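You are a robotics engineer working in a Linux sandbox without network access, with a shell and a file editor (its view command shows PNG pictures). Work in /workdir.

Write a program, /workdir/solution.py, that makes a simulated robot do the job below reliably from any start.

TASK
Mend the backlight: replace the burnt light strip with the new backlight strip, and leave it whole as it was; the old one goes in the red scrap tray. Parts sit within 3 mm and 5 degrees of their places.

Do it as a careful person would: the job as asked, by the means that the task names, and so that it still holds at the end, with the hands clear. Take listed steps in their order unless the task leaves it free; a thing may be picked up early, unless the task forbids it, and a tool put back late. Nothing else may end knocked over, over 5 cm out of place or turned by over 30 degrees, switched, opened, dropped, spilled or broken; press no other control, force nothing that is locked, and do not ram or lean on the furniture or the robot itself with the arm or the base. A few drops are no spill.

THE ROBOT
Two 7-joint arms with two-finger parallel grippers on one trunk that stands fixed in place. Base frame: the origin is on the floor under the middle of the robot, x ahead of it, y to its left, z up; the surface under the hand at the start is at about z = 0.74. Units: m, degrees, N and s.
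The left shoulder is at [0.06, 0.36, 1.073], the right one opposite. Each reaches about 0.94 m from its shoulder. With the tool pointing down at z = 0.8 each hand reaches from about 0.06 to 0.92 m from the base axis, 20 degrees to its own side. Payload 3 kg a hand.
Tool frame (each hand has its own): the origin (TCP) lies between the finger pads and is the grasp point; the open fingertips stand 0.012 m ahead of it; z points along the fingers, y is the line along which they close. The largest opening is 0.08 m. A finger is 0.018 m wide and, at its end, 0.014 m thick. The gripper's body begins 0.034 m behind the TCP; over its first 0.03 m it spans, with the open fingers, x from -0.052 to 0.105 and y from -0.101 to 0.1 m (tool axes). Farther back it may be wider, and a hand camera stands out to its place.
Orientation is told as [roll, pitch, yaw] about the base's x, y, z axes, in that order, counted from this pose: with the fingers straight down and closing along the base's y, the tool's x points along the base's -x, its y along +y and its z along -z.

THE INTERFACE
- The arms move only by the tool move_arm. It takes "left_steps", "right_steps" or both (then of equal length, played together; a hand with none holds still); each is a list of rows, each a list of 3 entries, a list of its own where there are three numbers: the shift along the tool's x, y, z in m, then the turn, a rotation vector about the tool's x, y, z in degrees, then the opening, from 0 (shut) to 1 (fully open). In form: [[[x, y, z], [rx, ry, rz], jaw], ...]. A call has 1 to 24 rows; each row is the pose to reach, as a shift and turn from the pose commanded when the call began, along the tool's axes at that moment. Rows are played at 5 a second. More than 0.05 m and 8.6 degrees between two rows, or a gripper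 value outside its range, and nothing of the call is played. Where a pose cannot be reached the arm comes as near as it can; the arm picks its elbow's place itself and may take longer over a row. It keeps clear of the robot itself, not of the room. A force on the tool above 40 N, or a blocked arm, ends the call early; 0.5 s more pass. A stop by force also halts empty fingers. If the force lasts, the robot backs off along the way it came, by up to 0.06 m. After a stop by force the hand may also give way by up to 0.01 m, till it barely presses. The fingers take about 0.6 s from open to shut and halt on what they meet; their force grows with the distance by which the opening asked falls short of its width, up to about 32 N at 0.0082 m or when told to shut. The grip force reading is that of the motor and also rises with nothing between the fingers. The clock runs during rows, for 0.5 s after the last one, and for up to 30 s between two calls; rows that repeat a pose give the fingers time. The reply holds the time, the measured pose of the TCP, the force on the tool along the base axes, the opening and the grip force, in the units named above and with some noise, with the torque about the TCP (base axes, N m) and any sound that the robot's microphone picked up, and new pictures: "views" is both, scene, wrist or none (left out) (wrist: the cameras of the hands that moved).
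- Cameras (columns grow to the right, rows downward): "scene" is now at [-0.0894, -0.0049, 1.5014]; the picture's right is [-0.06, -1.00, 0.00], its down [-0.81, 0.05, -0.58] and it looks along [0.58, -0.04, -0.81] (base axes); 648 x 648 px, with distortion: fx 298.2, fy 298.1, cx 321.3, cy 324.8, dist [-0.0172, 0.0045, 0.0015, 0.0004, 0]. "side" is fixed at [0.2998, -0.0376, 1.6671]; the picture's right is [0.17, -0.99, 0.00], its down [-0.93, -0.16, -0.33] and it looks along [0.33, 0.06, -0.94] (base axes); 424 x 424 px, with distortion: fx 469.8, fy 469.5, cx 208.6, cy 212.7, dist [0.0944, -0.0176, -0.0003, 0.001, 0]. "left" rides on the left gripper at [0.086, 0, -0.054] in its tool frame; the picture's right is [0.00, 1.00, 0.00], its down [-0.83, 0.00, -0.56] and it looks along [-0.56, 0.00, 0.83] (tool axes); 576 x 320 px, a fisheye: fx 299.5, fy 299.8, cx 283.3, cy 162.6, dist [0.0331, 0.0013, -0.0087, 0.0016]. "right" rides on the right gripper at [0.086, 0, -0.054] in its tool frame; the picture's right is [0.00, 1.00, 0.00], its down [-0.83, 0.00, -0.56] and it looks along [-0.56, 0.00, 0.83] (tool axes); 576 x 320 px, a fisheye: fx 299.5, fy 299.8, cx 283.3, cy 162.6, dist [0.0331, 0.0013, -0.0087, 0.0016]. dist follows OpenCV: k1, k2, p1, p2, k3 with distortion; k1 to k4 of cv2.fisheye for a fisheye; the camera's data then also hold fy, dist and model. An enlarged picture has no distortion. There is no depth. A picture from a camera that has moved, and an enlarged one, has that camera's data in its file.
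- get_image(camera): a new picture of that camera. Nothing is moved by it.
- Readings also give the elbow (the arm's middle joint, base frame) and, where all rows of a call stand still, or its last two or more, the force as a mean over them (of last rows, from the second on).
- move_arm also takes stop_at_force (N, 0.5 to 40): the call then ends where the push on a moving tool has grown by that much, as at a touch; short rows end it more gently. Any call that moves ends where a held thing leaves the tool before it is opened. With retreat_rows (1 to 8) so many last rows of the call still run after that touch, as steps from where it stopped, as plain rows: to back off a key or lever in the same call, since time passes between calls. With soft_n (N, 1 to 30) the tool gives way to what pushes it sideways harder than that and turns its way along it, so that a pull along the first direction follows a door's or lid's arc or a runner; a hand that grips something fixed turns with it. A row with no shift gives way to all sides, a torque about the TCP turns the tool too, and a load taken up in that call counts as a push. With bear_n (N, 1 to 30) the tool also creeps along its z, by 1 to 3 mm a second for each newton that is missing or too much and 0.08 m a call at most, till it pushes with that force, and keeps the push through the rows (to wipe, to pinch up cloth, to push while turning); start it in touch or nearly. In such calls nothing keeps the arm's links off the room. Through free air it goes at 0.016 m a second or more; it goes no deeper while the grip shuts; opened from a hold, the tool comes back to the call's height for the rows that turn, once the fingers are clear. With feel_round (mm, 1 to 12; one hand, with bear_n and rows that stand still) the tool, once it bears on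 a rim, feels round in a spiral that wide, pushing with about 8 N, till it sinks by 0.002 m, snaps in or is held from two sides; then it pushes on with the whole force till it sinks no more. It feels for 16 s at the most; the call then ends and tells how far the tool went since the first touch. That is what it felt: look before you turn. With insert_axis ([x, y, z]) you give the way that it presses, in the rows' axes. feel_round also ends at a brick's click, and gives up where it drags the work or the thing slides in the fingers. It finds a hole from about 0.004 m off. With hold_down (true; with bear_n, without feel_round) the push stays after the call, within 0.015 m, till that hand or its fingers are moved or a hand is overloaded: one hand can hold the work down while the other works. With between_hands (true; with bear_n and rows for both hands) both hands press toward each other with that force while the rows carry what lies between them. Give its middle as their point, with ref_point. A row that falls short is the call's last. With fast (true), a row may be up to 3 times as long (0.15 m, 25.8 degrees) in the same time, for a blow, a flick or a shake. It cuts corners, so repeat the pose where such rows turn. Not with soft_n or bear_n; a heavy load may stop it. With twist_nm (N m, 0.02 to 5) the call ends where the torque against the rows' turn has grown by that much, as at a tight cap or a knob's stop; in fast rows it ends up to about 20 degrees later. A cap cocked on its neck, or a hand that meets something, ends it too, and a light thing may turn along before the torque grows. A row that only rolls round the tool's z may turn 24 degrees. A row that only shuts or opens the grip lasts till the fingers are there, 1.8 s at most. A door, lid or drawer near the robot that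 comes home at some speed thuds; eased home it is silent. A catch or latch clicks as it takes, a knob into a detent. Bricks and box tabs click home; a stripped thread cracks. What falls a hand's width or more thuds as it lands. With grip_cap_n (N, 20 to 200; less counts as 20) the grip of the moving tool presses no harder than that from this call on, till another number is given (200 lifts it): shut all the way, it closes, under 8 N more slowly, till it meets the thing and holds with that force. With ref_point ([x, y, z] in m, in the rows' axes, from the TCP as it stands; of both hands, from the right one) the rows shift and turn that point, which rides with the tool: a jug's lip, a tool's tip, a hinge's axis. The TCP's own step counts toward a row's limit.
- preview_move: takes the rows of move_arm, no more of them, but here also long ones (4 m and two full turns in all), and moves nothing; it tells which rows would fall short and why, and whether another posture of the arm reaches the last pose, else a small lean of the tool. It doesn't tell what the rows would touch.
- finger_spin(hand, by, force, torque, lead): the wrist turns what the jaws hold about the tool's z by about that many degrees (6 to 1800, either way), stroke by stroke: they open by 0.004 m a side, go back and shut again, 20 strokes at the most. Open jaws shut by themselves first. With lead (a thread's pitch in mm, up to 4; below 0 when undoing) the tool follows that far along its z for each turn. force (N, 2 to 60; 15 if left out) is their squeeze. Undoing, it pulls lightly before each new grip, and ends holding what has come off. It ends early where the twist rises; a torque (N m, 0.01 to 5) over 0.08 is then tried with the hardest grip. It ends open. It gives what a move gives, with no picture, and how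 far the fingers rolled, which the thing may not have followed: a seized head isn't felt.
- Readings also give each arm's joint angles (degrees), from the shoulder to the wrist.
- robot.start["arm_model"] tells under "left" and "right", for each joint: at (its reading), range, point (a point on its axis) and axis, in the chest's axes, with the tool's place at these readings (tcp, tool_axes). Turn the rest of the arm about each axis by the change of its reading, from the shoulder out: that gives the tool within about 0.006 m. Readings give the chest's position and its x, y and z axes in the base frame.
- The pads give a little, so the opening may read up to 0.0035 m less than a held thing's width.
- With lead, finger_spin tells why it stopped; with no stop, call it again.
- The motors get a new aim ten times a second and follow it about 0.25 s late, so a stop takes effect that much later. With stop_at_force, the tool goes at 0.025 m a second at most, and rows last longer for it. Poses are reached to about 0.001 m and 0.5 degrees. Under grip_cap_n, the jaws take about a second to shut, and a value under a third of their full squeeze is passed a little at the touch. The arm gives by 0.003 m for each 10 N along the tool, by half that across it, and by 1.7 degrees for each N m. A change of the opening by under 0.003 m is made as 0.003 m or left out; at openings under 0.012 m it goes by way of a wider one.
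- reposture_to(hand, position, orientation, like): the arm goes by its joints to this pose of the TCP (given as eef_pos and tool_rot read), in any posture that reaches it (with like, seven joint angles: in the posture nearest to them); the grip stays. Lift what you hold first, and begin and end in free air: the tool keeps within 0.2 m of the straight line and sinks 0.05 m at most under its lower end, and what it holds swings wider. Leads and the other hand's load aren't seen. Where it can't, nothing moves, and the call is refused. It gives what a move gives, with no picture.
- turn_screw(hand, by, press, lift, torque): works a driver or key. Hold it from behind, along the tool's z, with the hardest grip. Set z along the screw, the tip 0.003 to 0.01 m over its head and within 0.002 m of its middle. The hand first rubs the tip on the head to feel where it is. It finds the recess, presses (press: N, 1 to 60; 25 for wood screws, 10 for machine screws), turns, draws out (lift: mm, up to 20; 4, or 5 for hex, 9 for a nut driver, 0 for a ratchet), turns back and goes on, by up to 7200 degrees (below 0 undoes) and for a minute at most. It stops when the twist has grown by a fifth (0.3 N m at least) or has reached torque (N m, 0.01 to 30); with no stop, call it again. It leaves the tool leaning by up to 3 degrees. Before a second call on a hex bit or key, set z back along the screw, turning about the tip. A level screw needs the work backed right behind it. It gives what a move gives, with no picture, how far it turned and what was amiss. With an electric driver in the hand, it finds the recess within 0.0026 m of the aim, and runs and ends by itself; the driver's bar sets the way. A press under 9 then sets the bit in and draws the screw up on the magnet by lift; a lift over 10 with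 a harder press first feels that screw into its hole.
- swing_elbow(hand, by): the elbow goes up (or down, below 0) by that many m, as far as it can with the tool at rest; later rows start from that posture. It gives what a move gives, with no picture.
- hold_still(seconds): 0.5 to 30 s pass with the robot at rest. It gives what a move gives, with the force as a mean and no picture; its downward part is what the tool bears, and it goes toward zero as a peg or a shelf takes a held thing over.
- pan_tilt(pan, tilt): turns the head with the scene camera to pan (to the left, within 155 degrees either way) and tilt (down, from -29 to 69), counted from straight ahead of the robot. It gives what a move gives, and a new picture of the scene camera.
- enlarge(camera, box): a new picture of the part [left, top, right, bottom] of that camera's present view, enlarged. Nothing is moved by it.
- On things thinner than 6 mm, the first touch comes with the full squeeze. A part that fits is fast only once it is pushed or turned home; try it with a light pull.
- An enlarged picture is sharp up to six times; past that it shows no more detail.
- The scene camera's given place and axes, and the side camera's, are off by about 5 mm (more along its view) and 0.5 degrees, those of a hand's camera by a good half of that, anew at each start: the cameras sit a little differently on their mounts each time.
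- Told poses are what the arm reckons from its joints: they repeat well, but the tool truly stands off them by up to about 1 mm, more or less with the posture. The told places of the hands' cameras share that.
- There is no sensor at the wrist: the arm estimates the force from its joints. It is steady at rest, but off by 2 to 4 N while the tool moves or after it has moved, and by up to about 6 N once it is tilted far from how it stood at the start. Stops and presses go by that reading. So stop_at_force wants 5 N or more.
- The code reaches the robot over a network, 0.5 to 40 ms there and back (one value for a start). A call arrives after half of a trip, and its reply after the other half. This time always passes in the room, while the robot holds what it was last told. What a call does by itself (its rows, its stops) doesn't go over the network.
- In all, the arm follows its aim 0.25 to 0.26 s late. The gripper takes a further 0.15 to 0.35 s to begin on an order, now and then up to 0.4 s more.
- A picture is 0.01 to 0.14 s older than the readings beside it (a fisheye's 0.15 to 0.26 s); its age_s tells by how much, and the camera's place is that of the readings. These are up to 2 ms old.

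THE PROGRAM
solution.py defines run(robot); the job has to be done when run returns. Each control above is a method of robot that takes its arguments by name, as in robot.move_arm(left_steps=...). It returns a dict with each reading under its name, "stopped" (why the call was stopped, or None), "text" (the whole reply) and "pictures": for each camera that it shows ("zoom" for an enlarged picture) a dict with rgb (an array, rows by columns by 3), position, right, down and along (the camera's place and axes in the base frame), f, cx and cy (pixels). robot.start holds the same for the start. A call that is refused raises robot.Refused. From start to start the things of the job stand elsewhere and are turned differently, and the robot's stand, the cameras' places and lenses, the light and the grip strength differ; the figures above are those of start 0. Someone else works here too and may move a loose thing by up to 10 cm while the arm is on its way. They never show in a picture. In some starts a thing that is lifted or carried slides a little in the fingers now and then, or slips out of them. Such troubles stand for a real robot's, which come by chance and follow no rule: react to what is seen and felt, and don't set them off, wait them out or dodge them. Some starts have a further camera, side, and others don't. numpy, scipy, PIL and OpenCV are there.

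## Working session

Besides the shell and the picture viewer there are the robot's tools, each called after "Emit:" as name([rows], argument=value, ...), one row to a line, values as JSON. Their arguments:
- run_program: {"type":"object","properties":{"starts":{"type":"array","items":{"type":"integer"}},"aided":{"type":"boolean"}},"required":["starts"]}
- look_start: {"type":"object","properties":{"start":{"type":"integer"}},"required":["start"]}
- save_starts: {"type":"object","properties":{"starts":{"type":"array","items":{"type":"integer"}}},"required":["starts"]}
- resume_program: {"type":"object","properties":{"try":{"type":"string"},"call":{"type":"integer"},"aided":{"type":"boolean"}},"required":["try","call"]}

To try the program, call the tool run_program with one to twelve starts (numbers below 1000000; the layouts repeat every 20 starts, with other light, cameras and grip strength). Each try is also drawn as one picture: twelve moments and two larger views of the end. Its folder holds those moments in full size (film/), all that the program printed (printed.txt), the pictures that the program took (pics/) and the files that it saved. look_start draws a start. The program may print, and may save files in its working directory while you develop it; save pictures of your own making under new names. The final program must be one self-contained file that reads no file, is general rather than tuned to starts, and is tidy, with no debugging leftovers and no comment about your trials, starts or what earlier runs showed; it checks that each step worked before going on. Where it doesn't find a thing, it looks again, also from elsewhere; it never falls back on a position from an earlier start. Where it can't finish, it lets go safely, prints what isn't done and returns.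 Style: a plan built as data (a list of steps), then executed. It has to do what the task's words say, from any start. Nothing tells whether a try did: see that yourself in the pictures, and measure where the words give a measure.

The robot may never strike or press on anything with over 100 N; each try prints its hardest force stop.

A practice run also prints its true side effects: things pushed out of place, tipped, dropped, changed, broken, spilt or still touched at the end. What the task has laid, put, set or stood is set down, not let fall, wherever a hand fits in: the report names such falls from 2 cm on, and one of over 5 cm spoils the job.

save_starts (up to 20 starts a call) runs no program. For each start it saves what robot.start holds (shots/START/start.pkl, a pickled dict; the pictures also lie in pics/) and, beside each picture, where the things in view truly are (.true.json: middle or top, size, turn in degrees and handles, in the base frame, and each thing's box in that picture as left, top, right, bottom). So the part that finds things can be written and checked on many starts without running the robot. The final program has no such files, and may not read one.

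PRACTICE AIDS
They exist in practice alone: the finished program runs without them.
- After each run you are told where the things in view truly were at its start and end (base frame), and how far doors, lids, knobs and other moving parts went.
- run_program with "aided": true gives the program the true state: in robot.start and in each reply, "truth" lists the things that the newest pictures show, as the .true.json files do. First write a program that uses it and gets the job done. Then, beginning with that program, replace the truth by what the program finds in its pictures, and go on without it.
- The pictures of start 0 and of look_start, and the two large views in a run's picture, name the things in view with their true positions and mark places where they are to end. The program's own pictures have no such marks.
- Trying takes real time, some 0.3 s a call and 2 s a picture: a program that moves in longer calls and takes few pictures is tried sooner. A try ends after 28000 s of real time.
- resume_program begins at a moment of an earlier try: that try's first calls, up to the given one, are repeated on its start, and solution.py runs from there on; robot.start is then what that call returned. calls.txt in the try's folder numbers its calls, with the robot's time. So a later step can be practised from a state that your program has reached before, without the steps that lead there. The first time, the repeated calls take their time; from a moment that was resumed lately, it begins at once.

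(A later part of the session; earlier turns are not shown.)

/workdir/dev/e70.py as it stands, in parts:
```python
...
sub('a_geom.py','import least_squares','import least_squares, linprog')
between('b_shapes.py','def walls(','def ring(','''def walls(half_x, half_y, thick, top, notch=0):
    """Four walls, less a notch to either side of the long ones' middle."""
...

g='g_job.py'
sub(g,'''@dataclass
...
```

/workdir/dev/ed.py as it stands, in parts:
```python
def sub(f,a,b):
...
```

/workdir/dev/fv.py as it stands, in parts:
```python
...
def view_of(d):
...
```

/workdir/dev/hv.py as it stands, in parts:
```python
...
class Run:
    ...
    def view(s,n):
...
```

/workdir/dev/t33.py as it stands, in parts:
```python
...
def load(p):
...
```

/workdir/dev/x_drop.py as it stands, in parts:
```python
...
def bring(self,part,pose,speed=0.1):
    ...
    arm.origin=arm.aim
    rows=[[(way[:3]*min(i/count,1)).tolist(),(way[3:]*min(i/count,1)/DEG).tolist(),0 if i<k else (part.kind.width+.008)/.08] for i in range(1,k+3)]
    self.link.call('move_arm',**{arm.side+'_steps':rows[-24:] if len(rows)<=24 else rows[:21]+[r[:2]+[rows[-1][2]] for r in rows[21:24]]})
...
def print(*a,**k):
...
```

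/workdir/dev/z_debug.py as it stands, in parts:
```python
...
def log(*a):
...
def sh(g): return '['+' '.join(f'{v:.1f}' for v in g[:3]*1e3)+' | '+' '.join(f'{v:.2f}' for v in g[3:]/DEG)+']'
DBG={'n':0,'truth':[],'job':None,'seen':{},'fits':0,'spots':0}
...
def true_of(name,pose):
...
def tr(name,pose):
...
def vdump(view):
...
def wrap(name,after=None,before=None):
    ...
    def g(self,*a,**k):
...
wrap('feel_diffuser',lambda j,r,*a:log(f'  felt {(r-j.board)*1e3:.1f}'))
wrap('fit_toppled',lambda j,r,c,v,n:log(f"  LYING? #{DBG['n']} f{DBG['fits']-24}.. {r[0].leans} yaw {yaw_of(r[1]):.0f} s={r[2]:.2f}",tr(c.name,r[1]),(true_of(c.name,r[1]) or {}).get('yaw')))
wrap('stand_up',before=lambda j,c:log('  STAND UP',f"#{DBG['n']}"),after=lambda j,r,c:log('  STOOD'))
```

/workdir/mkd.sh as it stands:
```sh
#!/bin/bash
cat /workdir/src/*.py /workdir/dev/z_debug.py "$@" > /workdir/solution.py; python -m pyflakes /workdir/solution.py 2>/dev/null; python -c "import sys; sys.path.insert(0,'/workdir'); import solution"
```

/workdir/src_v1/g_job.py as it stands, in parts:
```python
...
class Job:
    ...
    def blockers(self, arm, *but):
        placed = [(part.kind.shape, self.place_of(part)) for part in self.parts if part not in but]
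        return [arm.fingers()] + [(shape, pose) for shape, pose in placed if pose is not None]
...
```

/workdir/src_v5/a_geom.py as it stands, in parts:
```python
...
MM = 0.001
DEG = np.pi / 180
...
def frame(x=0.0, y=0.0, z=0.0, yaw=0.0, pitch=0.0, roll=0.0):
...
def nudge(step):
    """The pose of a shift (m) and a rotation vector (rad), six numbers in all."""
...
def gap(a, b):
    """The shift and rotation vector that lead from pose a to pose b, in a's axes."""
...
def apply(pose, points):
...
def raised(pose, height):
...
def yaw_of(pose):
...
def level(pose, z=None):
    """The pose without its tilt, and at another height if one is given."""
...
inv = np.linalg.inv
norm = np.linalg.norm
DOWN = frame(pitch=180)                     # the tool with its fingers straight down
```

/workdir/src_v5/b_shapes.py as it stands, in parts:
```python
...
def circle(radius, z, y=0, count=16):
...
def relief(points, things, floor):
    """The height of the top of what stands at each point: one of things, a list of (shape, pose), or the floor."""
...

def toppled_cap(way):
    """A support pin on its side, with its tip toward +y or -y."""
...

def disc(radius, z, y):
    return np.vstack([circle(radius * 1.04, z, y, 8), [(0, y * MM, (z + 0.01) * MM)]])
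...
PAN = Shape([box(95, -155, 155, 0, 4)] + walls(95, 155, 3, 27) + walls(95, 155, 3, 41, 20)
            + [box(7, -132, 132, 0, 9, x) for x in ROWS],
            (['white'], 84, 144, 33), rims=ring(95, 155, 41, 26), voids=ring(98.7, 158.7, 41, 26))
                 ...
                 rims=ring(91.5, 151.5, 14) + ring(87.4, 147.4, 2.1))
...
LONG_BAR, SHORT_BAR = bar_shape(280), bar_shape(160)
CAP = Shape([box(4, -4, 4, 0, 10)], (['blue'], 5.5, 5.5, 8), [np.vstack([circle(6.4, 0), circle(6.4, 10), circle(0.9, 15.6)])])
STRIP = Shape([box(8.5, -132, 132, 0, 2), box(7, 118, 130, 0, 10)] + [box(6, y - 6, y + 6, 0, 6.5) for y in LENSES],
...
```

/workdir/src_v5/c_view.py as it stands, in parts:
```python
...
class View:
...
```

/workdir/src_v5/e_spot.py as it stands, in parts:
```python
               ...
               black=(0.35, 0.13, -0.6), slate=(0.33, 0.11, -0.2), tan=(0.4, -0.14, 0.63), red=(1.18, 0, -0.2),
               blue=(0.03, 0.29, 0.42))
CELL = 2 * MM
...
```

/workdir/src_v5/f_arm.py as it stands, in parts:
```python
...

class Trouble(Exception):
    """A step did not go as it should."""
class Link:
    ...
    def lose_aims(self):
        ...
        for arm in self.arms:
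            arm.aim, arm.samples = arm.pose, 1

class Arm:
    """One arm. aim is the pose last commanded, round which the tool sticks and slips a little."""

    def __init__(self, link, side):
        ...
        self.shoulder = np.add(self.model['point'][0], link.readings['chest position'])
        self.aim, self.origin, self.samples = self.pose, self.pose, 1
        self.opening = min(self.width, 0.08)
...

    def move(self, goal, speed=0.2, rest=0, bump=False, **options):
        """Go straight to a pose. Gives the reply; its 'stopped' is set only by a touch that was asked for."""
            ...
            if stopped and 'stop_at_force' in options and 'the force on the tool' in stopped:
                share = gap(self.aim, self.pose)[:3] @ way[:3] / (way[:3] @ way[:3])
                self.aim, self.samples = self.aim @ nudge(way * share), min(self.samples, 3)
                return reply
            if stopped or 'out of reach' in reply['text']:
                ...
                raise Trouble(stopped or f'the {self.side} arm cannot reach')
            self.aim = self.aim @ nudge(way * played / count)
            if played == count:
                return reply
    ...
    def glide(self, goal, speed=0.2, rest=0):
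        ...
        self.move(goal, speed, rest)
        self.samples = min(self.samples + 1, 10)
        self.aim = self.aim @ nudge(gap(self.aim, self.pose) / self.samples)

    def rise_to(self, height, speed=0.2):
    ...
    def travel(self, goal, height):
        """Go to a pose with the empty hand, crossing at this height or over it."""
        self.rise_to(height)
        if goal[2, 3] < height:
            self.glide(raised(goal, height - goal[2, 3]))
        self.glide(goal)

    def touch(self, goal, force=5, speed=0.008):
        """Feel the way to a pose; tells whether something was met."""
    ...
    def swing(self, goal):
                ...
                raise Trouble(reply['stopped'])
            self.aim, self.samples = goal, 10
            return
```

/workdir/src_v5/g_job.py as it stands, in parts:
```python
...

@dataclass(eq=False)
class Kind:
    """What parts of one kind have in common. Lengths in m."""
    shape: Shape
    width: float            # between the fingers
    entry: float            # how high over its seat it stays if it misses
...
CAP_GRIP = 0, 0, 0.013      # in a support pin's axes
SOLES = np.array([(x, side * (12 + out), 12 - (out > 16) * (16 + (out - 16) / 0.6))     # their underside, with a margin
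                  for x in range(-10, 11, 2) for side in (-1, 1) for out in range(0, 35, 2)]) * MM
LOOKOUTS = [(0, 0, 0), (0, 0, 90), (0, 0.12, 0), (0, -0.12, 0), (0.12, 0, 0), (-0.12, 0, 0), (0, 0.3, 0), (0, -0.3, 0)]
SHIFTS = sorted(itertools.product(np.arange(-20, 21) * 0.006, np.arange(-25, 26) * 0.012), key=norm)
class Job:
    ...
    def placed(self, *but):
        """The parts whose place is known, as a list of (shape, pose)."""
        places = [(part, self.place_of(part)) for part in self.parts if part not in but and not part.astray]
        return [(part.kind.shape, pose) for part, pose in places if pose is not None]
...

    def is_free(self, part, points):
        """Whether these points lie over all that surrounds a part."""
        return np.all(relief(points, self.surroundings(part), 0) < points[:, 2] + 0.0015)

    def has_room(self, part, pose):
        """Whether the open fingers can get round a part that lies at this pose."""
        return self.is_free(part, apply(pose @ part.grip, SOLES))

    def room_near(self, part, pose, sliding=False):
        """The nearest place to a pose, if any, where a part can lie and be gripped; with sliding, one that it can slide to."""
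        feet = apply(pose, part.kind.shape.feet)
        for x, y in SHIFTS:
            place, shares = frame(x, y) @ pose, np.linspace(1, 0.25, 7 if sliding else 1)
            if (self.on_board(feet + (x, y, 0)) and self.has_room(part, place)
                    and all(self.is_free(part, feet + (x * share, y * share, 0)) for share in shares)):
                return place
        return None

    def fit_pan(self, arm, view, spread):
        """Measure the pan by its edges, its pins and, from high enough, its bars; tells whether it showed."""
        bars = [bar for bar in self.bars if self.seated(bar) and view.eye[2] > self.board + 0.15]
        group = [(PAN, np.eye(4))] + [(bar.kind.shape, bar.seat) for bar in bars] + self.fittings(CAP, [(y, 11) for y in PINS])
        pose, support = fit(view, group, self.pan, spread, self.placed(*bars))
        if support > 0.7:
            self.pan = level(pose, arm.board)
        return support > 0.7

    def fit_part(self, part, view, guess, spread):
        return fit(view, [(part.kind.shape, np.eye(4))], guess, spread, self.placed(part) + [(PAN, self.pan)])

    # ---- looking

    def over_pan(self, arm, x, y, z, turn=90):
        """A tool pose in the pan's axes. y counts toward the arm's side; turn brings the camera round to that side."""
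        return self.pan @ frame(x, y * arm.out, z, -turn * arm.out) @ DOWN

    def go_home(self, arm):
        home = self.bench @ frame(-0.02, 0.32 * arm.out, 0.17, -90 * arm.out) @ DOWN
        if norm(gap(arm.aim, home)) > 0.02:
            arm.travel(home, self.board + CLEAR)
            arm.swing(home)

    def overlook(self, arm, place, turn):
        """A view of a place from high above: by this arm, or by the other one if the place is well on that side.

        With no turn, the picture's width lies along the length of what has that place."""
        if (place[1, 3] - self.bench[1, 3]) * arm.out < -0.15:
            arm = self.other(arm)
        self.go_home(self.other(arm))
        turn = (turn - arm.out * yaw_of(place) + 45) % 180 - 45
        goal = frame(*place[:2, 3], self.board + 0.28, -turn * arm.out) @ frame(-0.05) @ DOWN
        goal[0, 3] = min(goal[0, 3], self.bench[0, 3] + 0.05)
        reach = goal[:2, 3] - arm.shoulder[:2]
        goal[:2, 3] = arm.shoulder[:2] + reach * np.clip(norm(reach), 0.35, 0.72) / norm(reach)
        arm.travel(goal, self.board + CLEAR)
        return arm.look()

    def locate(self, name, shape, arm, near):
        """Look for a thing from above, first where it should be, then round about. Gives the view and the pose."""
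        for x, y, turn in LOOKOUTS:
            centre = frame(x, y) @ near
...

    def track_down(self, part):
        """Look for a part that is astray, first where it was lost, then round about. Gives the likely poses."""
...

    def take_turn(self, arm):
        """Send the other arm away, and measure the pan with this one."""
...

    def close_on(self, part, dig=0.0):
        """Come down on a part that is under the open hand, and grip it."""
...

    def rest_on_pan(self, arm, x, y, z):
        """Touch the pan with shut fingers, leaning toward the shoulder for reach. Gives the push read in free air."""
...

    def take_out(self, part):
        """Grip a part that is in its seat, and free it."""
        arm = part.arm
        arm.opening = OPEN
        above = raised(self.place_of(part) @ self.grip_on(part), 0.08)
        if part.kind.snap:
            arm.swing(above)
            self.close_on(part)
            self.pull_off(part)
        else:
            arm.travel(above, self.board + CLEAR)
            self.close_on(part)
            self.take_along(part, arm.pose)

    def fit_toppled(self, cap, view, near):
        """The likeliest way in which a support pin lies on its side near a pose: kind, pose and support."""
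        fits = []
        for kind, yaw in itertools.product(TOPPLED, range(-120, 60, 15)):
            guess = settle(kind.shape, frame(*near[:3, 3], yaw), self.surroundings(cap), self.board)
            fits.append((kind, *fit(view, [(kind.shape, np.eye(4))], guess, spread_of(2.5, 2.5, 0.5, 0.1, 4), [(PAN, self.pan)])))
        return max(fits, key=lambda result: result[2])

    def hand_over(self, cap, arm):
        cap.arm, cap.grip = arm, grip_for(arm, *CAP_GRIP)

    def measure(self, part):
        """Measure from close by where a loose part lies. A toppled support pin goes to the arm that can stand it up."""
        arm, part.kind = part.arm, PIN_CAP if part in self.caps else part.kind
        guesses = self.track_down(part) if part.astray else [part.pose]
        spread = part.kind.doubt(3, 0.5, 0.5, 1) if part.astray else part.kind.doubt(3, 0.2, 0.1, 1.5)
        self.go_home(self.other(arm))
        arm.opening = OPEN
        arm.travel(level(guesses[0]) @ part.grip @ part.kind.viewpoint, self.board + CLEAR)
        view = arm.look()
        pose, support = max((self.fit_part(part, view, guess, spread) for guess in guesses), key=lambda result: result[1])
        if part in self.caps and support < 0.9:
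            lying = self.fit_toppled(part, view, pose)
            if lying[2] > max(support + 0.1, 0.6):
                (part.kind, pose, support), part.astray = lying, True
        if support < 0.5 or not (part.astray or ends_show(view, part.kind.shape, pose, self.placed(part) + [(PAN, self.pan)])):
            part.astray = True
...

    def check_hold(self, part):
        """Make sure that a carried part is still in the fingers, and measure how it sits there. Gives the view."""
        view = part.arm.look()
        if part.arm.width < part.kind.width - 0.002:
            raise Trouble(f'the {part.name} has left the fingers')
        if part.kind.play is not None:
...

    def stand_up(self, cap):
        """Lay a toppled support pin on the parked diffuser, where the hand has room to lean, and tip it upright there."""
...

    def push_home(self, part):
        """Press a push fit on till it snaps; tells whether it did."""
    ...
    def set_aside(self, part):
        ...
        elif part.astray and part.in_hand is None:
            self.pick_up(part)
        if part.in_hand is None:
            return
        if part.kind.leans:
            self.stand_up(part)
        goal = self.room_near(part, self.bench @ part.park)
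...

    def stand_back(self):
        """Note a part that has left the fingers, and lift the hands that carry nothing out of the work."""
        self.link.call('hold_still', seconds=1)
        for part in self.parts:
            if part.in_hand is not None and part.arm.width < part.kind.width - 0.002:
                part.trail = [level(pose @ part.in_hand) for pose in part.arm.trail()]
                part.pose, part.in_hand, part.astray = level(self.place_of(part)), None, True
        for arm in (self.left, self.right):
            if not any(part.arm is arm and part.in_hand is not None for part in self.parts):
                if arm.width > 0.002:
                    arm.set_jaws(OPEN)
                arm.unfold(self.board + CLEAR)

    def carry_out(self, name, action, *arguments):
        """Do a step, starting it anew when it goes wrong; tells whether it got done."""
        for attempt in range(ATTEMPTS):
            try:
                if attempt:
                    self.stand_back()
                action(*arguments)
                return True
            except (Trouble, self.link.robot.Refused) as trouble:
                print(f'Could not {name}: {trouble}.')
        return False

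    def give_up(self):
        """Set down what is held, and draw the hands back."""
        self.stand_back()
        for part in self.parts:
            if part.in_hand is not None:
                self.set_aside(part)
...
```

```bash
cd /workdir && cat > dev/t39.py <<'E'
import sys,pickle; sys.path.insert(0,'/workdir/dev')
from fv import *
def outline_terms(pixels):
    return np.fft.rfft(np.max(pixels @ circle(1 / MM, 0, count=48)[:, :2].T, 0))[:9] / 48
def blue_patch(view, point):
    window = view.project(point) + np.moveaxis(np.mgrid[-50:50:0.5, -50:50:0.5], 0, -1)
    blueness = cv2.GaussianBlur(np.log(np.maximum(sample(view.rgb, window), 0) + 8) @ [-1, -1, 2], (0, 0), 1.5)
    ground, top = np.percentile(blueness, (50, 97.5))
    count, labels = cv2.connectedComponents(np.uint8(blueness > max(ground + 0.2, (ground + top) / 2, top - 0.27)))
    patches = [window[labels == label] for label in range(1, count)]
    return min((p for p in patches if len(p) > 800), key=lambda p: norm(p.mean(0) - window[100, 100]), default=None)
S=pickle.load(open('/workdir/dev/caps.pkl','rb'))
rows=[]
for i,d in enumerate(S):
    t=d['truth']
    if t['tilt']>1 or t['foot_top_z'][0]>0.7515: continue
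    v=view_of(d); g=d['guess'].copy(); g[2,3]=t['foot_top_z'][0] if abs(g[2,3]-t['foot_top_z'][0])>.002 else g[2,3]
    seen=outline_terms(blue_patch(v,g[:3,3]+(0,0,.007)))
    pe,s=fit(v,[(CAP,np.eye(4))],g,spread_of(3,3,.2,.001,.01,.1),[])
    out=[]
    for H in (CAP.hulls[0],CAP.hulls[0][16:]):
        def miss(xy):
            m=outline_terms(v.project(H+[*xy,g[2,3]]))[1]-seen[1]; return m.real,m.imag
        xy=least_squares(miss,g[:2,3],x_scale=1e-3).x
        out+=list((xy-pe[:2,3])*1e3)
    sgn=np.sign(v.eye[1]-g[1,3])
    out+=list((pe[:2,3]-t['centre'][:2])*1e3)+list((pe-g)[:2,3]*1e3); out=np.array(out)*[1,sgn]*4 if 0 else np.array(out)*np.tile([1,sgn],4)
    rows.append(out); print(i,f'{s:.2f}',np.round(out,2))
print(np.round(np.median(rows,0),2),np.round(np.std(rows,0),2))
E
python dev/t39.py; python lg.py 31 | grep -o '+[lr]sp[^|]*' | cut -c1-120
```

```text
14 0.90 [-0.09 -0.1  -0.07  0.82  0.01  0.29 -1.49 -0.15]
15 0.90 [-0.02 -0.07 -0.02  0.82  0.34 -0.5  -0.51 -0.11]
16 0.85 [-0.31 -0.28 -0.31  0.67 -0.96 -0.3  -0.79 -0.57]
17 0.85 [-0.14 -0.18 -0.14  0.76 -0.26 -0.22 -0.53 -1.  ]
18 0.95 [-0.03 -0.13 -0.07  0.83 -0.04 -0.32 -0.59 -0.53]
19 0.90 [-0.21 -0.14 -0.19  0.83 -0.05 -0.39 -2.07 -0.68]
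20 0.80 [-0.09 -0.12 -0.09  0.77 -0.32  0.32 -0.59 -0.06]
23 0.95 [ 0.03  0.03  0.08  0.81 -0.3   0.11  0.01 -0.43]
24 0.80 [-0.05  0.16  0.04  0.96 -0.28 -0.08 -1.81 -0.45]
25 0.85 [-0.09 -0.15 -0.03  0.77 -0.92 -0.39 -1.95 -0.1 ]
33 0.80 [-0.17  0.16 -0.01  1.    0.64 -0.49 -2.8   0.61]
34 1.00 [-0.09 -0.2  -0.2   0.76 -0.33 -0.14 -3.61 -1.98]
35 0.90 [-0.06 -0.16 -0.03  0.77 -0.77  0.22 -0.37 -0.21]
39 1.00 [-0.06 -0.44 -0.04  0.53  0.02 -0.21  0.17 -0.34]
40 0.90 [-0.03 -0.14 -0.01  0.81  0.1  -0.83 -0.37 -0.7 ]
41 0.75 [-0.02 -0.1   0.12  0.9  -0.25  0.17 -3.92 -2.03]
45 1.00 [-0.07 -0.47 -0.04  0.45  0.49  0.63  0.38  0.02]
46 0.95 [-0.13  0.12 -0.04  0.97  0.66 -0.63 -0.12 -0.46]
47 0.85 [-0.08  0.03 -0.    0.7  -0.05 -0.02 -3.11 -0.37]
49 1.00 [-0.09 -0.27 -0.1   0.41 -0.33  0.07 -0.12  0.01]
50 0.95 [-0.08 -0.05 -0.09  0.6  -0.39 -0.74  0.03 -0.01]
51 0.95 [-0.06  0.   -0.08  0.92 -0.57 -0.68  0.15 -0.08]
52 0.95 [-0.12  0.   -0.05  0.94 -0.73 -0.96 -2.62 -0.65]
53 0.85 [ 0.04 -0.01 -0.01  0.91 -1.2  -0.42  0.93 -0.06]
54 0.90 [-0.1   0.02 -0.01  0.7  -0.56 -0.71 -3.8  -1.2 ]
55 0.90 [-0.03 -0.06 -0.02  0.93 -0.6  -0.99 -0.73 -1.88]
56 0.95 [-0.01 -0.04 -0.04  0.67  0.96 -0.37 -0.04 -0.17]
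63 1.00 [-0.07 -0.41 -0.08  0.42 -0.17 -1.59 -1.25  0.42]
64 0.80 [-0.04 -0.22 -0.05  0.6  -0.97 -0.48 -0.97  0.35]
67 1.00 [-0.03 -0.39 -0.06  0.46 -0.44 -0.05 -0.8   0.52]
68 0.90 [ 0.03 -0.18  0.02  0.68 -0.68  0.12 -0.98 -0.36]
[-0.07 -0.12 -0.04  0.77 -0.3  -0.32 -0.73 -0.34] [0.07 0.16 0.08 0.17 0.5  0.45 1.28 0.65]
+rsp t2.8 
+lsp <DROP across 0.33 [-83, 115, 50] 0 #539 > <G [([-103,124,0],0)> <TRUE [-105, 125, 0] h 16 yaw -90.0 tilt 0 > <G [([
+rsp <DROP down 0.26 [0, -28, 29] -1 #696 > <G [([-34,-42,4],-1)> <TRUE [-32, -45, 2] h 16 yaw -118.0 tilt 90 > <#710 40
+lsp <#743 out of reach> <right arm cannot reach. #743 > <#746 out of reach> <right arm cannot reach. #746 > <#749 out o
+rsp <DROP across 0.18 [-57, -146, 49] 0 #445 > <G [([-127,-186,0],0)> <TRUE [-127, -186, -1] h 16 yaw 137.0 tilt 0 > <#
+lsp <DROP up 0.90 [-182, 160, 49] 0 #616 > <G [([-180,160,0],0)> <TRUE [-182, 159, -1] h 16 yaw -90.0 tilt 0 > <G [([-1
+rsp <DROP down 0.22 [-1, -28, 29] 0 #450 > <G [([1,-28,11],0)> <TRUE [-1, -27, 13] h 18 yaw -87.0 tilt 7 > <STAND UP #4
+lsp t3.8 
```

```bash
cd /workdir && cat > dev/e80.py <<'E'
from ed import *
# ---- arm
sub('f_arm.py','''class Trouble(Exception):''','''SLOP = np.diag(spread_of(0.4, 0.4, 0.4, 0.15, 0.15) ** 2)       # how a tool's reading scatters round its aim


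class Trouble(Exception):''')
sub('f_arm.py',"arm.aim, arm.samples = arm.pose, 1","arm.aim, arm.doubt = arm.pose, SLOP")
sub('f_arm.py','''"""One arm. aim is the pose last commanded, round which the tool sticks and slips a little."""''',
'''"""One arm. aim is the pose last commanded, round which the tool sticks and slips; doubt is its covariance."""''')
sub('f_arm.py',"self.aim, self.origin, self.samples = self.pose, self.pose, 1","self.aim, self.origin, self.doubt = self.pose, self.pose, SLOP")
sub('f_arm.py','''    def move(self, goal, speed=0.2''','''    def advance(self, step, slop):
        """Note that the aim has made a step. A doubt of its axes turns into one of its place on the way."""
        back = inv(nudge(step))
        carry = np.kron(np.eye(2), back[:3, :3])
        carry[:3, 3:] = np.cross(np.eye(3), back[:3, 3]) @ back[:3, :3]
        self.aim, self.doubt = self.aim @ nudge(step), carry @ self.doubt @ carry.T + slop

    def move(self, goal, speed=0.2''')
sub('f_arm.py','''                share = gap(self.aim, self.pose)[:3] @ way[:3] / (way[:3] @ way[:3])
                self.aim, self.samples = self.aim @ nudge(way * share), min(self.samples, 3)
''','''                self.advance(way * (gap(self.aim, self.pose)[:3] @ way[:3]) / (way[:3] @ way[:3]), SLOP / 2)
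''')
sub('f_arm.py',"            self.aim = self.aim @ nudge(way * played / count)\n","            self.advance(way * played / count, SLOP / 25)\n")
sub('f_arm.py','''        self.samples = min(self.samples + 1, 10)
        self.aim = self.aim @ nudge(gap(self.aim, self.pose) / self.samples)
''','''        miss = gap(self.aim, self.pose)
        if miss @ inv(self.doubt + SLOP) @ miss > 50:
            self.doubt = 30 * SLOP
        gain = self.doubt @ inv(self.doubt + SLOP)
        self.aim, self.doubt = self.aim @ nudge(gain @ miss), self.doubt - gain @ self.doubt
''')
sub('f_arm.py',"self.aim, self.samples = goal, 10","self.aim, self.doubt = goal, SLOP / 10")
sub('f_arm.py','''        self.rise_to(height)
        if goal[2, 3] < height:''','''        self.rise_to(height)
        if abs(gap(self.aim, goal)[5]) > 145 * DEG:         # the short way round may lie past the wrist's limit
            self.glide(frame(*self.aim[:3, 3], -55 * self.out) @ DOWN)
        if goal[2, 3] < height:''')
sub('f_arm.py','''    def touch(self''','''    def handy(self, pose):
        """Of a tool pose and the same half a turn round, the one that the wrist reaches with ease."""
        return pose if -40 <= -self.out * yaw_of(pose @ DOWN) < 140 else pose @ frame(yaw=180)

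    def touch(self''')
# ---- shapes, spotting
sub('b_shapes.py',"(['blue'], 5.5, 5.5, 8), [np.vstack([circle(6.4, 0), circle(6.4, 10), circle(0.9, 15.6)])])",
"(['blue', 'navy'], 5.5, 5.5, 8),\n            [np.vstack([circle(6.4, 0), circle(6.4, 10), circle(0.9, 15.6)])])")
between('b_shapes.py','def toppled_cap','def disc','')
sub('e_spot.py',"blue=(0.03, 0.29, 0.42))","blue=(0.03, 0.29, 0.42), navy=(0.03, 0.29, -0.2))")
open('/workdir/src/e_spot.py','a').write('''

def blue_patch(view, point):
    """The pixels, four to each of the picture's, of the blue patch that is nearest to a point; None if there is none."""
    window = view.project(point) + np.moveaxis(np.mgrid[-50:50:0.5, -50:50:0.5], 0, -1)
    blueness = cv2.GaussianBlur(np.log(np.maximum(sample(view.rgb, window), 0) + 8) @ [-1, -1, 2], (0, 0), 1.5)
    ground, top = np.percentile(blueness, (50, 97.5))
    count, labels = cv2.connectedComponents(np.uint8(blueness > max(ground + 0.2, (ground + top) / 2, top - 0.27)))
    patches = [window[labels == label] for label in range(1, count) if np.sum(labels == label) > 800]
    return min(patches, key=lambda patch: norm(patch.mean(0) - view.project(point)), default=None)


def outline_of(pixels):
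    """The middle and the form of the outline round some pixels: Fourier terms of how far they reach each way."""
    terms = np.fft.rfft(np.max(pixels @ circle(1 / MM, 0, count=48)[:, :2].T, 0)) / 24
    return np.array([terms[1].real, terms[1].imag]), terms[2:9] / terms[0]


def stance(view, patch, near):
    """How a support pin that shows as a patch lies, at the height of a pose near it.

    Gives its x and y, and the yaw that turns +y toward its tip, or None if it stands."""
    middle, form = outline_of(patch)

    def outline(place, yaw, tilt):
        pose = frame(*place, near[2, 3] + 0.0075, yaw or 0, roll=-tilt) @ frame(z=-0.0078)
        return outline_of(view.project(apply(pose, CAP.hulls[0])))

    def centred(*way):
        return least_squares(lambda place: outline(place, *way)[0] - middle, near[:2, 3], x_scale=MM).x

    place = centred(None, 0)
    ways = [(None, 0)] + list(itertools.product(range(-180, 180, 6), (90, 132)))        # on its side, or on its cone
    way = min(ways, key=lambda way: norm(outline(place, *way)[1] - form) + 0.01 * (way[1] > 0))
    return *centred(*way), way[0]
''')
# ---- kinds
between('g_job.py','    width: float ','@dataclass(eq=False)\nclass Part','''    widths: tuple           # the least and the most that the jaws read when they hold it
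    entry: float            # how high over its seat it stays if it misses
    inside: float           # the height under which it has found its way in
    snap: float             # the hardest push that may be needed to snap it on; 0 if it is only laid in
    viewpoint: np.ndarray   # the tool's pose for a close look, in the axes of its grip
    pecks: list             # shifts along its x and y, in mm, to try when it misses its seat
    play: np.ndarray = None     # how far it may sit off its usual place in the fingers, if the hand's camera can tell
    leeway: float = 0.045   # how far to either side of its usual grip the fingers can take it
    dig: float = 0.0        # how much deeper than usual the fingers feel for one whose height is unsure
    droop: float = 0.0      # how far it may hang down unseen
    leans: tuple = ()       # for a toppled one: how the hand leans to grip it, and to let it go so that it stands


ACROSS = [(0, 0), (0, 0), (1, 0), (-1, 0)]
AROUND = [(0, 0), (0, 1.2), (0, -1.2), (1.2, 0), (-1.2, 0)]
SHORT_OF = [(-0.4, 0), (-0.4, 0), (0, 1), (0, -1), (-1.2, 0), (0.8, 0)]
LONG = Kind(LONG_BAR, (0.01, 0.014), 0.009, 0.0065, 38, frame(0.08, 0, -0.06), ACROSS, spread_of(0.5, 0.1, 0.3, 1.5, 0.5, 0.2))
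SHORT = replace(LONG, shape=SHORT_BAR, viewpoint=frame(0.02, 0, -0.05), play=spread_of(0.5, 2, 0.3, 1.5, 0.5, 0.2))
SHEET = Kind(DIFFUSER, (0.002, 0.006), 0.014, 0.003, 0, frame(-0.04, 0, -0.06), SHORT_OF, dig=0.016, droop=0.03)
LIGHT = Kind(STRIP, (0.0145, 0.0185), 0.008, 0.003, 0, frame(0.02, 0, -0.05), AROUND, spread_of(0.8, 1.5, 1.5, 1.5, 0.5, 0.5))
PIN_CAP = Kind(CAP, (0.0105, 0.0145), 0.0065, 0.0053, 16, frame(-0.056, 0, -0.07), AROUND, leeway=0.005, dig=0.006)
TOPPLED = [replace(PIN_CAP, widths=(0.0105, 0.0175), snap=0, leans=leans) for leans in ((42, -22), (-22, 42))]


''')
sub('g_job.py','''SOLES = np.array([(x, side * (12 + out), 12 - (out > 16) * (16 + (out - 16) / 0.6))     # their underside, with a margin
                  for x in range(-10, 11, 2) for side in (-1, 1) for out in range(0, 35, 2)]) * MM
''','''SOLES = np.array([(x, y, 12 - (abs(y) > 28) * (16 + (abs(y) - 28) / 0.6))       # their underside, and the gap between them
                  for x in range(-10, 11, 2) for y in range(-46, 47, 2)]) * MM
''')
sub('g_job.py',"for part in self.parts if part not in but and not part.astray]","for part in self.parts if part not in but]")
between('g_job.py','    def is_free(','    def fit_pan','''    def is_free(self, part, points):
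        """Whether these points lie over all that surrounds a part."""
        return np.all(relief(points, self.surroundings(part), 0) < points[:, 2] + 0.0015)

    def lowest(self, part, grip):
        """How far over a pose the open fingers stay, round a part, if they are not to land on or grip anything else."""
        points, between = apply(grip, SOLES), np.abs(SOLES[:, 1]) < OPEN / 2
        needs = relief(points, self.surroundings(part), self.board) - points[:, 2]
        ground, ridge = needs[~between].max(), needs[between].max()
        return ridge + 0.0015 if ridge > ground + 0.001 else ground - 0.001

    def has_room(self, part, pose):
        """Whether the open fingers can get round a part that lies at this pose."""
        return self.lowest(part, pose @ part.grip) < 0.003

    def best_grip(self, part):
        """The tool's pose that leaves the fingers most room round a loose part, as near to the usual one as may be."""
        ways = []
        for turn, share in itertools.product(range(-90, 90, 15) if part in self.caps else [0], np.linspace(-1, 1, 7)):
            grip = part.pose @ part.grip @ frame(yaw=turn) @ frame(share * part.kind.leeway)
            ways.append((max(self.lowest(part, grip) / MM, 0) + abs(turn) / 90 + abs(share) / 2, grip))
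        grip = min(ways, key=lambda way: way[0])[1]
        return part.arm.handy(grip) if part in self.caps else grip

    def room_near(self, part, pose, sliding=False):
        """The nearest place to a pose, if any, where a part can lie and be gripped; with sliding, one that it can slide to."""
        feet, shares = apply(pose, part.kind.shape.feet), np.linspace(1, 0.25, 8 if sliding else 1)
        for x, y in SHIFTS[:300 if sliding else None]:
            if (self.on_board(feet + (x, y, 0)) and self.has_room(part, frame(x, y) @ pose)
                    and all(self.is_free(part, feet + (x * share, y * share, 0)) for share in shares)):
                return frame(x, y) @ pose
        return None

''')
between('g_job.py','    def go_home(','    def locate','''    def go_home(self, arm):
        home = self.bench @ frame(-0.02, 0.32 * arm.out, 0.17, -90 * arm.out) @ DOWN
        if norm(gap(arm.aim, home)) > 0.02:
            try:
                arm.travel(home, self.board + CLEAR)
            except Trouble:
                arm.unfold(home[2, 3])
            arm.swing(home)

    def overlook(self, arm, place, turn):
        """A view of a place from high above: by this arm, or by the other one if the place is well on that side.

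        With no turn, the picture's width lies along the length of what has that place."""
        if (place[1, 3] - self.bench[1, 3]) * arm.out < -0.15:
            arm = self.other(arm)
        self.go_home(self.other(arm))
        goal = arm.handy(level(place, self.board + 0.28) @ frame(yaw=-turn * arm.out) @ DOWN) @ frame(0.05)
        goal[0, 3] = min(goal[0, 3], self.bench[0, 3] + 0.05)
        reach = goal[:2, 3] - arm.shoulder[:2]
        goal[:2, 3] = arm.shoulder[:2] + reach * np.clip(norm(reach), 0.35, 0.72) / norm(reach)
        arm.travel(goal, self.board + CLEAR)
        return arm.look()

''')
between('g_job.py','    def track_down(','    def take_turn','''    def sightings(self, part, view, centre):
        """The poses round a centre at which a view shows a part, the likeliest first."""
        shape, things = part.kind.shape, self.surroundings(part)
        if part in self.caps:
            pose, score = spot(view, shape, frame(*centre[:2, 3], self.board + 0.006, yaw_of(self.bench)), things)
            return [pose] if score > 0.45 and self.on_board(pose[:3, 3]) else []
        twins = [(other, pose) for other, pose in things if other.patch[0] == shape.patch[0]]
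        fits = [self.fit_part(part, view, guess, spread_of(4, 4, 0.5, 1, 2, 0.1)) for guess in self.candidates(part, view, centre)]
        poses = [pose for pose, support in sorted(fits, key=lambda result: -result[1])
                 if support > 0.6 and np.mean(relief(apply(pose, shape.feet), twins, 0) > 0) < 0.4]
        return poses and poses + self.resting(part, poses[0])

    def track_down(self, part):
        """Look for a part that is astray, first where it was lost, then round about. Gives the likely poses."""
        for x, y, turn in LOOKOUTS:
            centre = frame(x, y) @ part.pose
            poses = self.sightings(part, self.overlook(part.arm, centre, turn), centre)
            if poses:
                return poses
        raise Trouble(f'the {part.name} is not to be seen')

    def close_view(self, part, pose):
        self.go_home(self.other(part.arm))
        part.arm.opening = OPEN
        part.arm.travel(level(pose) @ part.grip @ part.kind.viewpoint, self.board + CLEAR)
        return part.arm.look()

    def measure_cap(self, cap):
        """Measure a loose support pin by its outline. One that has toppled goes to the arm that can stand it up."""
        near = pose = self.track_down(cap)[0] if cap.astray else cap.pose
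        view, was_astray, cap.astray = self.close_view(cap, near), cap.astray, True
        patch = blue_patch(view, apply(near, (0, 0, 0.0075)))
        if patch is None:
            raise Trouble(f'the {cap.name} is not where it was')
        for _ in range(2):
            x, y, tip = stance(view, patch, pose)
            ground = relief(np.array([(x, y, 0)]), self.surroundings(cap), self.board)[0]
            pose = frame(x, y, min(ground, self.board + 0.016), yaw_of(self.bench) if tip is None else (tip + 90) % 180 - 90)
        if norm(gap(near, pose)[:2]) > 0.012:
            raise Trouble(f'the {cap.name} is not where it was')
        cap.kind = PIN_CAP if tip is None else TOPPLED[not -90 <= tip < 90]
        cap.pose, cap.astray = pose, was_astray or tip is not None
        if tip is not None and cap.arm is not self.diffuser.arm:
            self.hand_over(cap, self.diffuser.arm)
            self.measure_cap(cap)

    def measure(self, part):
        """Measure from close by where a loose part lies."""
        if part in self.caps:
            return self.measure_cap(part)
        guesses = self.track_down(part) if part.astray else [part.pose]
        spread = spread_of(3, 3, 0.5, 0.5, 1, 0.1) if part.astray else spread_of(3, 3, 0.2, 0.1, 1.5)
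        view = self.close_view(part, guesses[0])
        pose, support = max((self.fit_part(part, view, guess, spread) for guess in guesses), key=lambda result: result[1])
        if support < 0.5 or not (part.astray or ends_show(view, part.kind.shape, pose, self.placed(part) + [(PAN, self.pan)])):
            part.astray = True
            raise Trouble(f'the {part.name} is not where it was')
        part.pose = pose if part.astray else level(pose)

    def take_stock(self):
        """See whether any of the parts that wait on the board has been moved."""
        for part in self.parts:
            if part.pose is not None and not part.astray and part is not self.burnt:
                with suppress(Trouble):
                    pose = self.track_down(part)[0]
                    if norm(gap(part.pose, pose)[:2]) > 0.008:
                        part.pose, part.astray = pose, True

''')
between('g_job.py','    def close_on(','    def rest_on_pan','''    def close_on(self, part, grip, depth=0.0):
        """Come down on a part with the open hand to a pose, feel on for some depth or stop short by it, and grip."""
        arm = part.arm
        arm.glide(raised(grip, 0.022))
        if arm.touch(raised(grip, max(-depth, 0)), 10, 0.025):
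            if arm.pose[2, 3] > grip[2, 3] + max(part.kind.dig, 0.008):
                raise Trouble(f'something is in the way of gripping the {part.name}')
        elif depth > MM:
            arm.touch(raised(grip, -depth))
        arm.set_jaws(0)
        if not part.kind.widths[0] < arm.width < part.kind.widths[1]:
            raise Trouble(f'the {part.name} is not between the fingers')

    def take_along(self, part, gripped_at):
        """From now on the gripped part rides with the hand."""
        grip = self.grip_on(part)
        x, _, z = gap(gripped_at, self.place_of(part) @ grip)[:3]
        part.in_hand, part.pose, part.trail = frame(x, 0, z) @ inv(grip), None, ()

''')
between('g_job.py','    def take_out(','    def check_hold','''    def take_out(self, part):
        """Grip a part that is in its seat, and free it."""
        arm, grip = part.arm, self.place_of(part) @ self.grip_on(part)
        arm.opening = OPEN
        if part.kind.snap:
            arm.swing(raised(grip, 0.08))
            self.close_on(part, grip)
            self.pull_off(part)
        else:
            arm.travel(raised(grip, 0.08), self.board + CLEAR)
            self.close_on(part, grip)
            self.take_along(part, arm.pose)

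    def hand_over(self, cap, arm):
        cap.arm, cap.grip = arm, grip_for(arm, *CAP_GRIP)

    def drag(self, part, place):
        """Press on a part with shut fingers, and slide it to a place."""
        arm, shift = part.arm, (place - part.pose)[:2, 3]
        height = relief(np.zeros((1, 3)), [(part.kind.shape, np.eye(4))], 0)[0]
        top = arm.handy(level(part.pose) @ frame(z=height + 0.012) @ DOWN)
        arm.opening = 0
        arm.travel(raised(top, 0.012), self.board + CLEAR)
        arm.touch(raised(top, -0.006), 6)
        arm.move(frame(*shift * (1 + 0.004 / max(norm(shift), MM))) @ arm.aim, 0.03, bump=True, bear_n=8)
        self.link.lose_aims()
        part.pose, part.trail = frame(*shift) @ part.pose, ()

    def pick_up(self, part):
        """Grip a loose part, or slide it clear if the fingers have no room. One that was astray stays so till it is set down."""
        self.measure(part)
        arm, rough, part.astray = part.arm, part.astray or not self.has_room(part, part.pose), True
        if part.kind.snap and self.at_seat(part):
            part.pose = self.pan @ part.seat
            self.take_out(part)
        else:
            grip = self.best_grip(part) if rough else part.pose @ part.grip
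            lowest = self.lowest(part, grip)
            if lowest > 0.0065 and part not in self.caps:
                place = self.room_near(part, raised(part.pose, 0.002), sliding=True)
                if place is not None:
                    self.drag(part, place)
                    raise Trouble(f'the {part.name} had to be slid clear first')
            if part.park is None:
                part.park = inv(self.bench) @ level(part.pose)
            arm.travel(raised(grip, 0.06), grip[2, 3] + 0.06)
            self.close_on(part, grip, min(part.kind.dig * rough, -min(lowest, 0.0065)))
            self.take_along(part, arm.pose)
        part.astray = rough
        if rough:
            arm.glide(raised(arm.aim, 0.02), 0.04)

''')
sub('g_job.py',"if part.arm.width < part.kind.width - 0.002:\n","if part.arm.width < part.kind.widths[0]:\n")
sub('g_job.py',"part.arm.width < part.kind.width - 0.002:","part.arm.width < part.kind.widths[0]:")
between('g_job.py','    def stand_up(','    def push_home','''    def tip_over(self, cap):
        """Grip a toppled support pin with the hand leaning one way, and let it go with the hand leaning the other."""
        arm = cap.arm
        for lean, opening in zip(cap.kind.leans, (0, OPEN)):
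            goal = cap.pose @ cap.grip @ frame(pitch=lean)
            arm.glide(raised(goal, 0.032))
            arm.glide(raised(goal, 0.01), 0.05)
            arm.touch(raised(goal, -0.002))
            arm.move(raised(arm.aim, 0.001), 0.02, bump=True)
            arm.set_jaws(opening)
            arm.glide(raised(arm.aim, 0.03), 0.05)

    def stand_up(self, cap):
        """Lay a toppled support pin on the parked diffuser, where the hand has room to lean, and right it there."""
        place = level(self.diffuser.pose) @ frame(0, -0.015, 0.002)
        for _ in range(5):
            self.carry(cap, place)
            self.set_down(cap, place)
            cap.astray = True
            self.measure(cap)
            if cap.kind.leans and abs(gap(place, cap.pose)[5]) < 25 * DEG:
                self.tip_over(cap)
            self.pick_up(cap)
            if not cap.kind.leans:
                return
        raise Trouble(f'the {cap.name} does not stay upright')

''')
between('g_job.py','    def stand_back(','    def give_up','''    def stand_back(self):
        """Note a part that has left the fingers, and take the hands that carry nothing out of the work."""
        self.link.call('hold_still', seconds=1)
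        for part in self.parts:
            if part.in_hand is not None and part.arm.width < part.kind.widths[0]:
                part.trail = [level(pose @ part.in_hand) for pose in part.arm.trail()]
                part.pose, part.in_hand, part.astray = level(self.place_of(part)), None, True
        idle = [arm for arm in self.link.arms if not any(part.arm is arm and part.in_hand is not None for part in self.parts)]
        for arm in idle:
            if arm.width > 0.002:
                arm.set_jaws(OPEN)
            arm.unfold(self.board + CLEAR)
        for arm in idle:
            self.go_home(arm)

    def carry_out(self, name, action, *arguments):
        """Do a step, starting it anew when it goes wrong; tells whether it got done."""
        for attempt in range(ATTEMPTS):
            try:
                if attempt:
                    self.stand_back()
                if attempt % 4 == 3 and self.rests is not None and all(part.in_hand is None for part in self.parts):
                    self.take_stock()
                action(*arguments)
                return True
            except (Trouble, self.link.robot.Refused) as trouble:
                print(f'Could not {name}: {trouble}.')
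        return False

''')
E
cd dev && python e80.py && cd .. && grep -n "self.rests" src/g_job.py
```

```text
73:        self.pan = self.bench = self.tray = self.rests = frame(0.6, 0, BOARD)
129:                + [(PAN, self.pan), (TRAY, self.tray), (RESTS, self.rests)])
595:        self.new.pose = self.rests = plug_ahead(view, pose)
703:                if attempt % 4 == 3 and self.rests is not None and all(part.in_hand is None for part in self.parts):
```

```bash
cd /workdir && cat > dev/e81.py <<'E'
from ed import *
sub('g_job.py',"if attempt % 4 == 3 and self.rests is not None and all(","if attempt % 4 == 3 and all(")
sub('g_job.py',"if part.pose is not None and not part.astray and part is not self.burnt:","if part.pose is not None and part.park is not None and not part.astray:")
sub('g_job.py',"            arm.travel(raised(grip, 0.06), grip[2, 3] + 0.06)\n","            arm.glide(raised(grip, 0.05))\n")
sub('g_job.py','''            self.pick_up(part)
            self.seat_part(part)
''','''            self.pick_up(part)
            if part.astray:
                raise Trouble(f'the {part.name} has to be laid straight first')
            self.seat_part(part)
''')
E
cd dev && python e81.py && cd .. && python - <<'E'
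s=open('dev/z_debug.py').read()
i=s.index("wrap('fit_toppled'"); j=s.index("wrap('stand_up'")
s=s[:i]+'''_stance=stance
def stance(view,patch,near):
    r=_stance(view,patch,near); p=frame(r[0],r[1],near[2,3]); t=true_of('pin',p) or {}
    with open('caps.pkl','ab') as f: pickle.dump(dict(vdump(view),near=near,result=r),f)
    if DBG.get('stn')!=DBG['n']: log(f"  {'cap' if r[2] is None and t.get('tilt',0)<20 else 'STANCE'} #{DBG['n']} tip {r[2]} {sh(gap(near,p))[:-18]}]",tr('pin',p),t.get('yaw'))
    DBG['stn']=DBG['n']; return r
wrap('best_grip',lambda j,r,p:log('  GRIP',sh(gap(p.pose@p.grip,r)),f'low {j.lowest(p,r)*1e3:.1f}'))
wrap('take_stock',before=lambda j:log('  STOCK'))
wrap('tip_over',before=lambda j,c:log('  TIP',c.kind.leans,f"#{DBG['n']}"))
'''+s[j:]
open('dev/z_debug.py','w').write(s)
s=open('dev/x_drop.py').read().replace('part.kind.width+.008','part.kind.widths[1]+.006'); open('dev/x_drop.py','w').write(s)
E
cat lg.py; ./mkd.sh dev/x_drop.py
cat > dev/t40.py <<'E'
import sys,pickle,time; sys.path.insert(0,'/workdir/dev')
from fv import *
S=pickle.load(open('/workdir/dev/caps.pkl','rb'))
for i,d in enumerate(S):
    t=d['truth']; v=view_of(d); g=frame(*d['guess'][:2,3],max(t['foot_top_z'][0],.748)); t0=time.time()
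    p=blue_patch(v,apply(g,(0,0,.0075)))
    if p is None: print(i,'none'); continue
    x,y,tip=stance(v,p,g); e=(np.array([x,y])-t['centre'][:2])*1e3
    if (tip is None)!=(t['tilt']<20) or norm(e)>1.6: print(i,t['tilt'],tip,np.round(e,1),f'{time.time()-t0:.2f}')
E
python dev/t40.py
```

```text
"""lg.py RUN [starts] : one short line per step"""
import sys,glob,re
run=int(sys.argv[1]); ds=[d for d in sorted(glob.glob(f'runs/{run:03d}_*')) if len(sys.argv)<3 or d.split('start')[1] in sys.argv[2:]]
for d in ds:
    print('#####',d); out=''
    for l in open(d+'/log.txt'):
        l=l.rstrip()
        if 'TROUBLE dropped' in l: continue
        l=re.sub(r'(right|left|near|far|burnt|new) (rim bar|support pin|strip) ?','',l) if not l.startswith('==') else l
        l=l.replace('GUESSES','G').replace(', ',',') if 'GUESSES' in l else l
        if l.startswith('  G '): out+=' <'+l.strip().split('),')[0]+')>'; continue
        if l.startswith('=='):
            w=l.split(); out+=' | '+{'set_aside':'-','put_in':'+'}.get(w[1],w[1][:5]+' ')+''.join(x[0] for x in w[2:-2])
        elif m:=re.search(r'PULL.*max (\d+) last.*\((-?\d+), (-?\d+), (-?[\d.]+)\), \(',l): pass
        elif m:=re.match(r'  touch \[(\S+) (\S+) (\S+)',l): out+=f' t{m[3]}'
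        elif 'TROUBLE' in l or 'MOVED' in l or 'CRASH' in l or 'REFUSED' in l or 'ROW' in l or 'GUESSES' in l or 'DROP' in l or 'TRUE' in l or 'DRAG' in l or 'GAVE' in l or 'STAND' in l or 'STOOD' in l or 'felt' in l and '#' not in l and float(l.split()[1])>2 and '+' in out: out+=' <'+re.sub(' +',' ',l.strip().replace('TROUBLE ','').replace('the ',''))[:70]+' '+''.join(re.findall(r'#\d+$',l)[:len(l)>80])+'>'
        elif m:=re.search(r'(#\d+).*heard: (?!pop|snap)([^|]*)',l): out+=f' <{m[1]} {m[2][:40]}>'
        elif m:=re.search(r'(#\d+).*\((\w)\w+ hand\).*passed its',l): out+=f' <{m[1]} 40N{m[2]}>'
        elif m:=re.search(r'(#\d+).*(left the tool|out of reach)',l): out+=f' <{m[1]} {m[2]}>'
        elif l.startswith('END'): out+=' '+l[:10]
    print(out)
31 0 None [ 1.2 -1.2] 0.04
59 5 None [-0.2  2.1] 0.03
60 132 0 [0.1 1.9] 0.04
61 90 -108 [0.5 1.6] 0.03
63 0 None [-0.2  2.1] 0.04
```

```bash
cd /workdir && sed -i "s/or 'STAND' in l or/or 'STAN' in l or 'GRIP' in l or 'TIP' in l or 'STOCK' in l or/" lg.py && sed -i "s/^DROP=.*/DROP=dict(p=1,seed=3,only=('pin',),upto=-6)/" dev/x_drop.py && ./mkd.sh dev/x_drop.py
```

```text
(no output)
```

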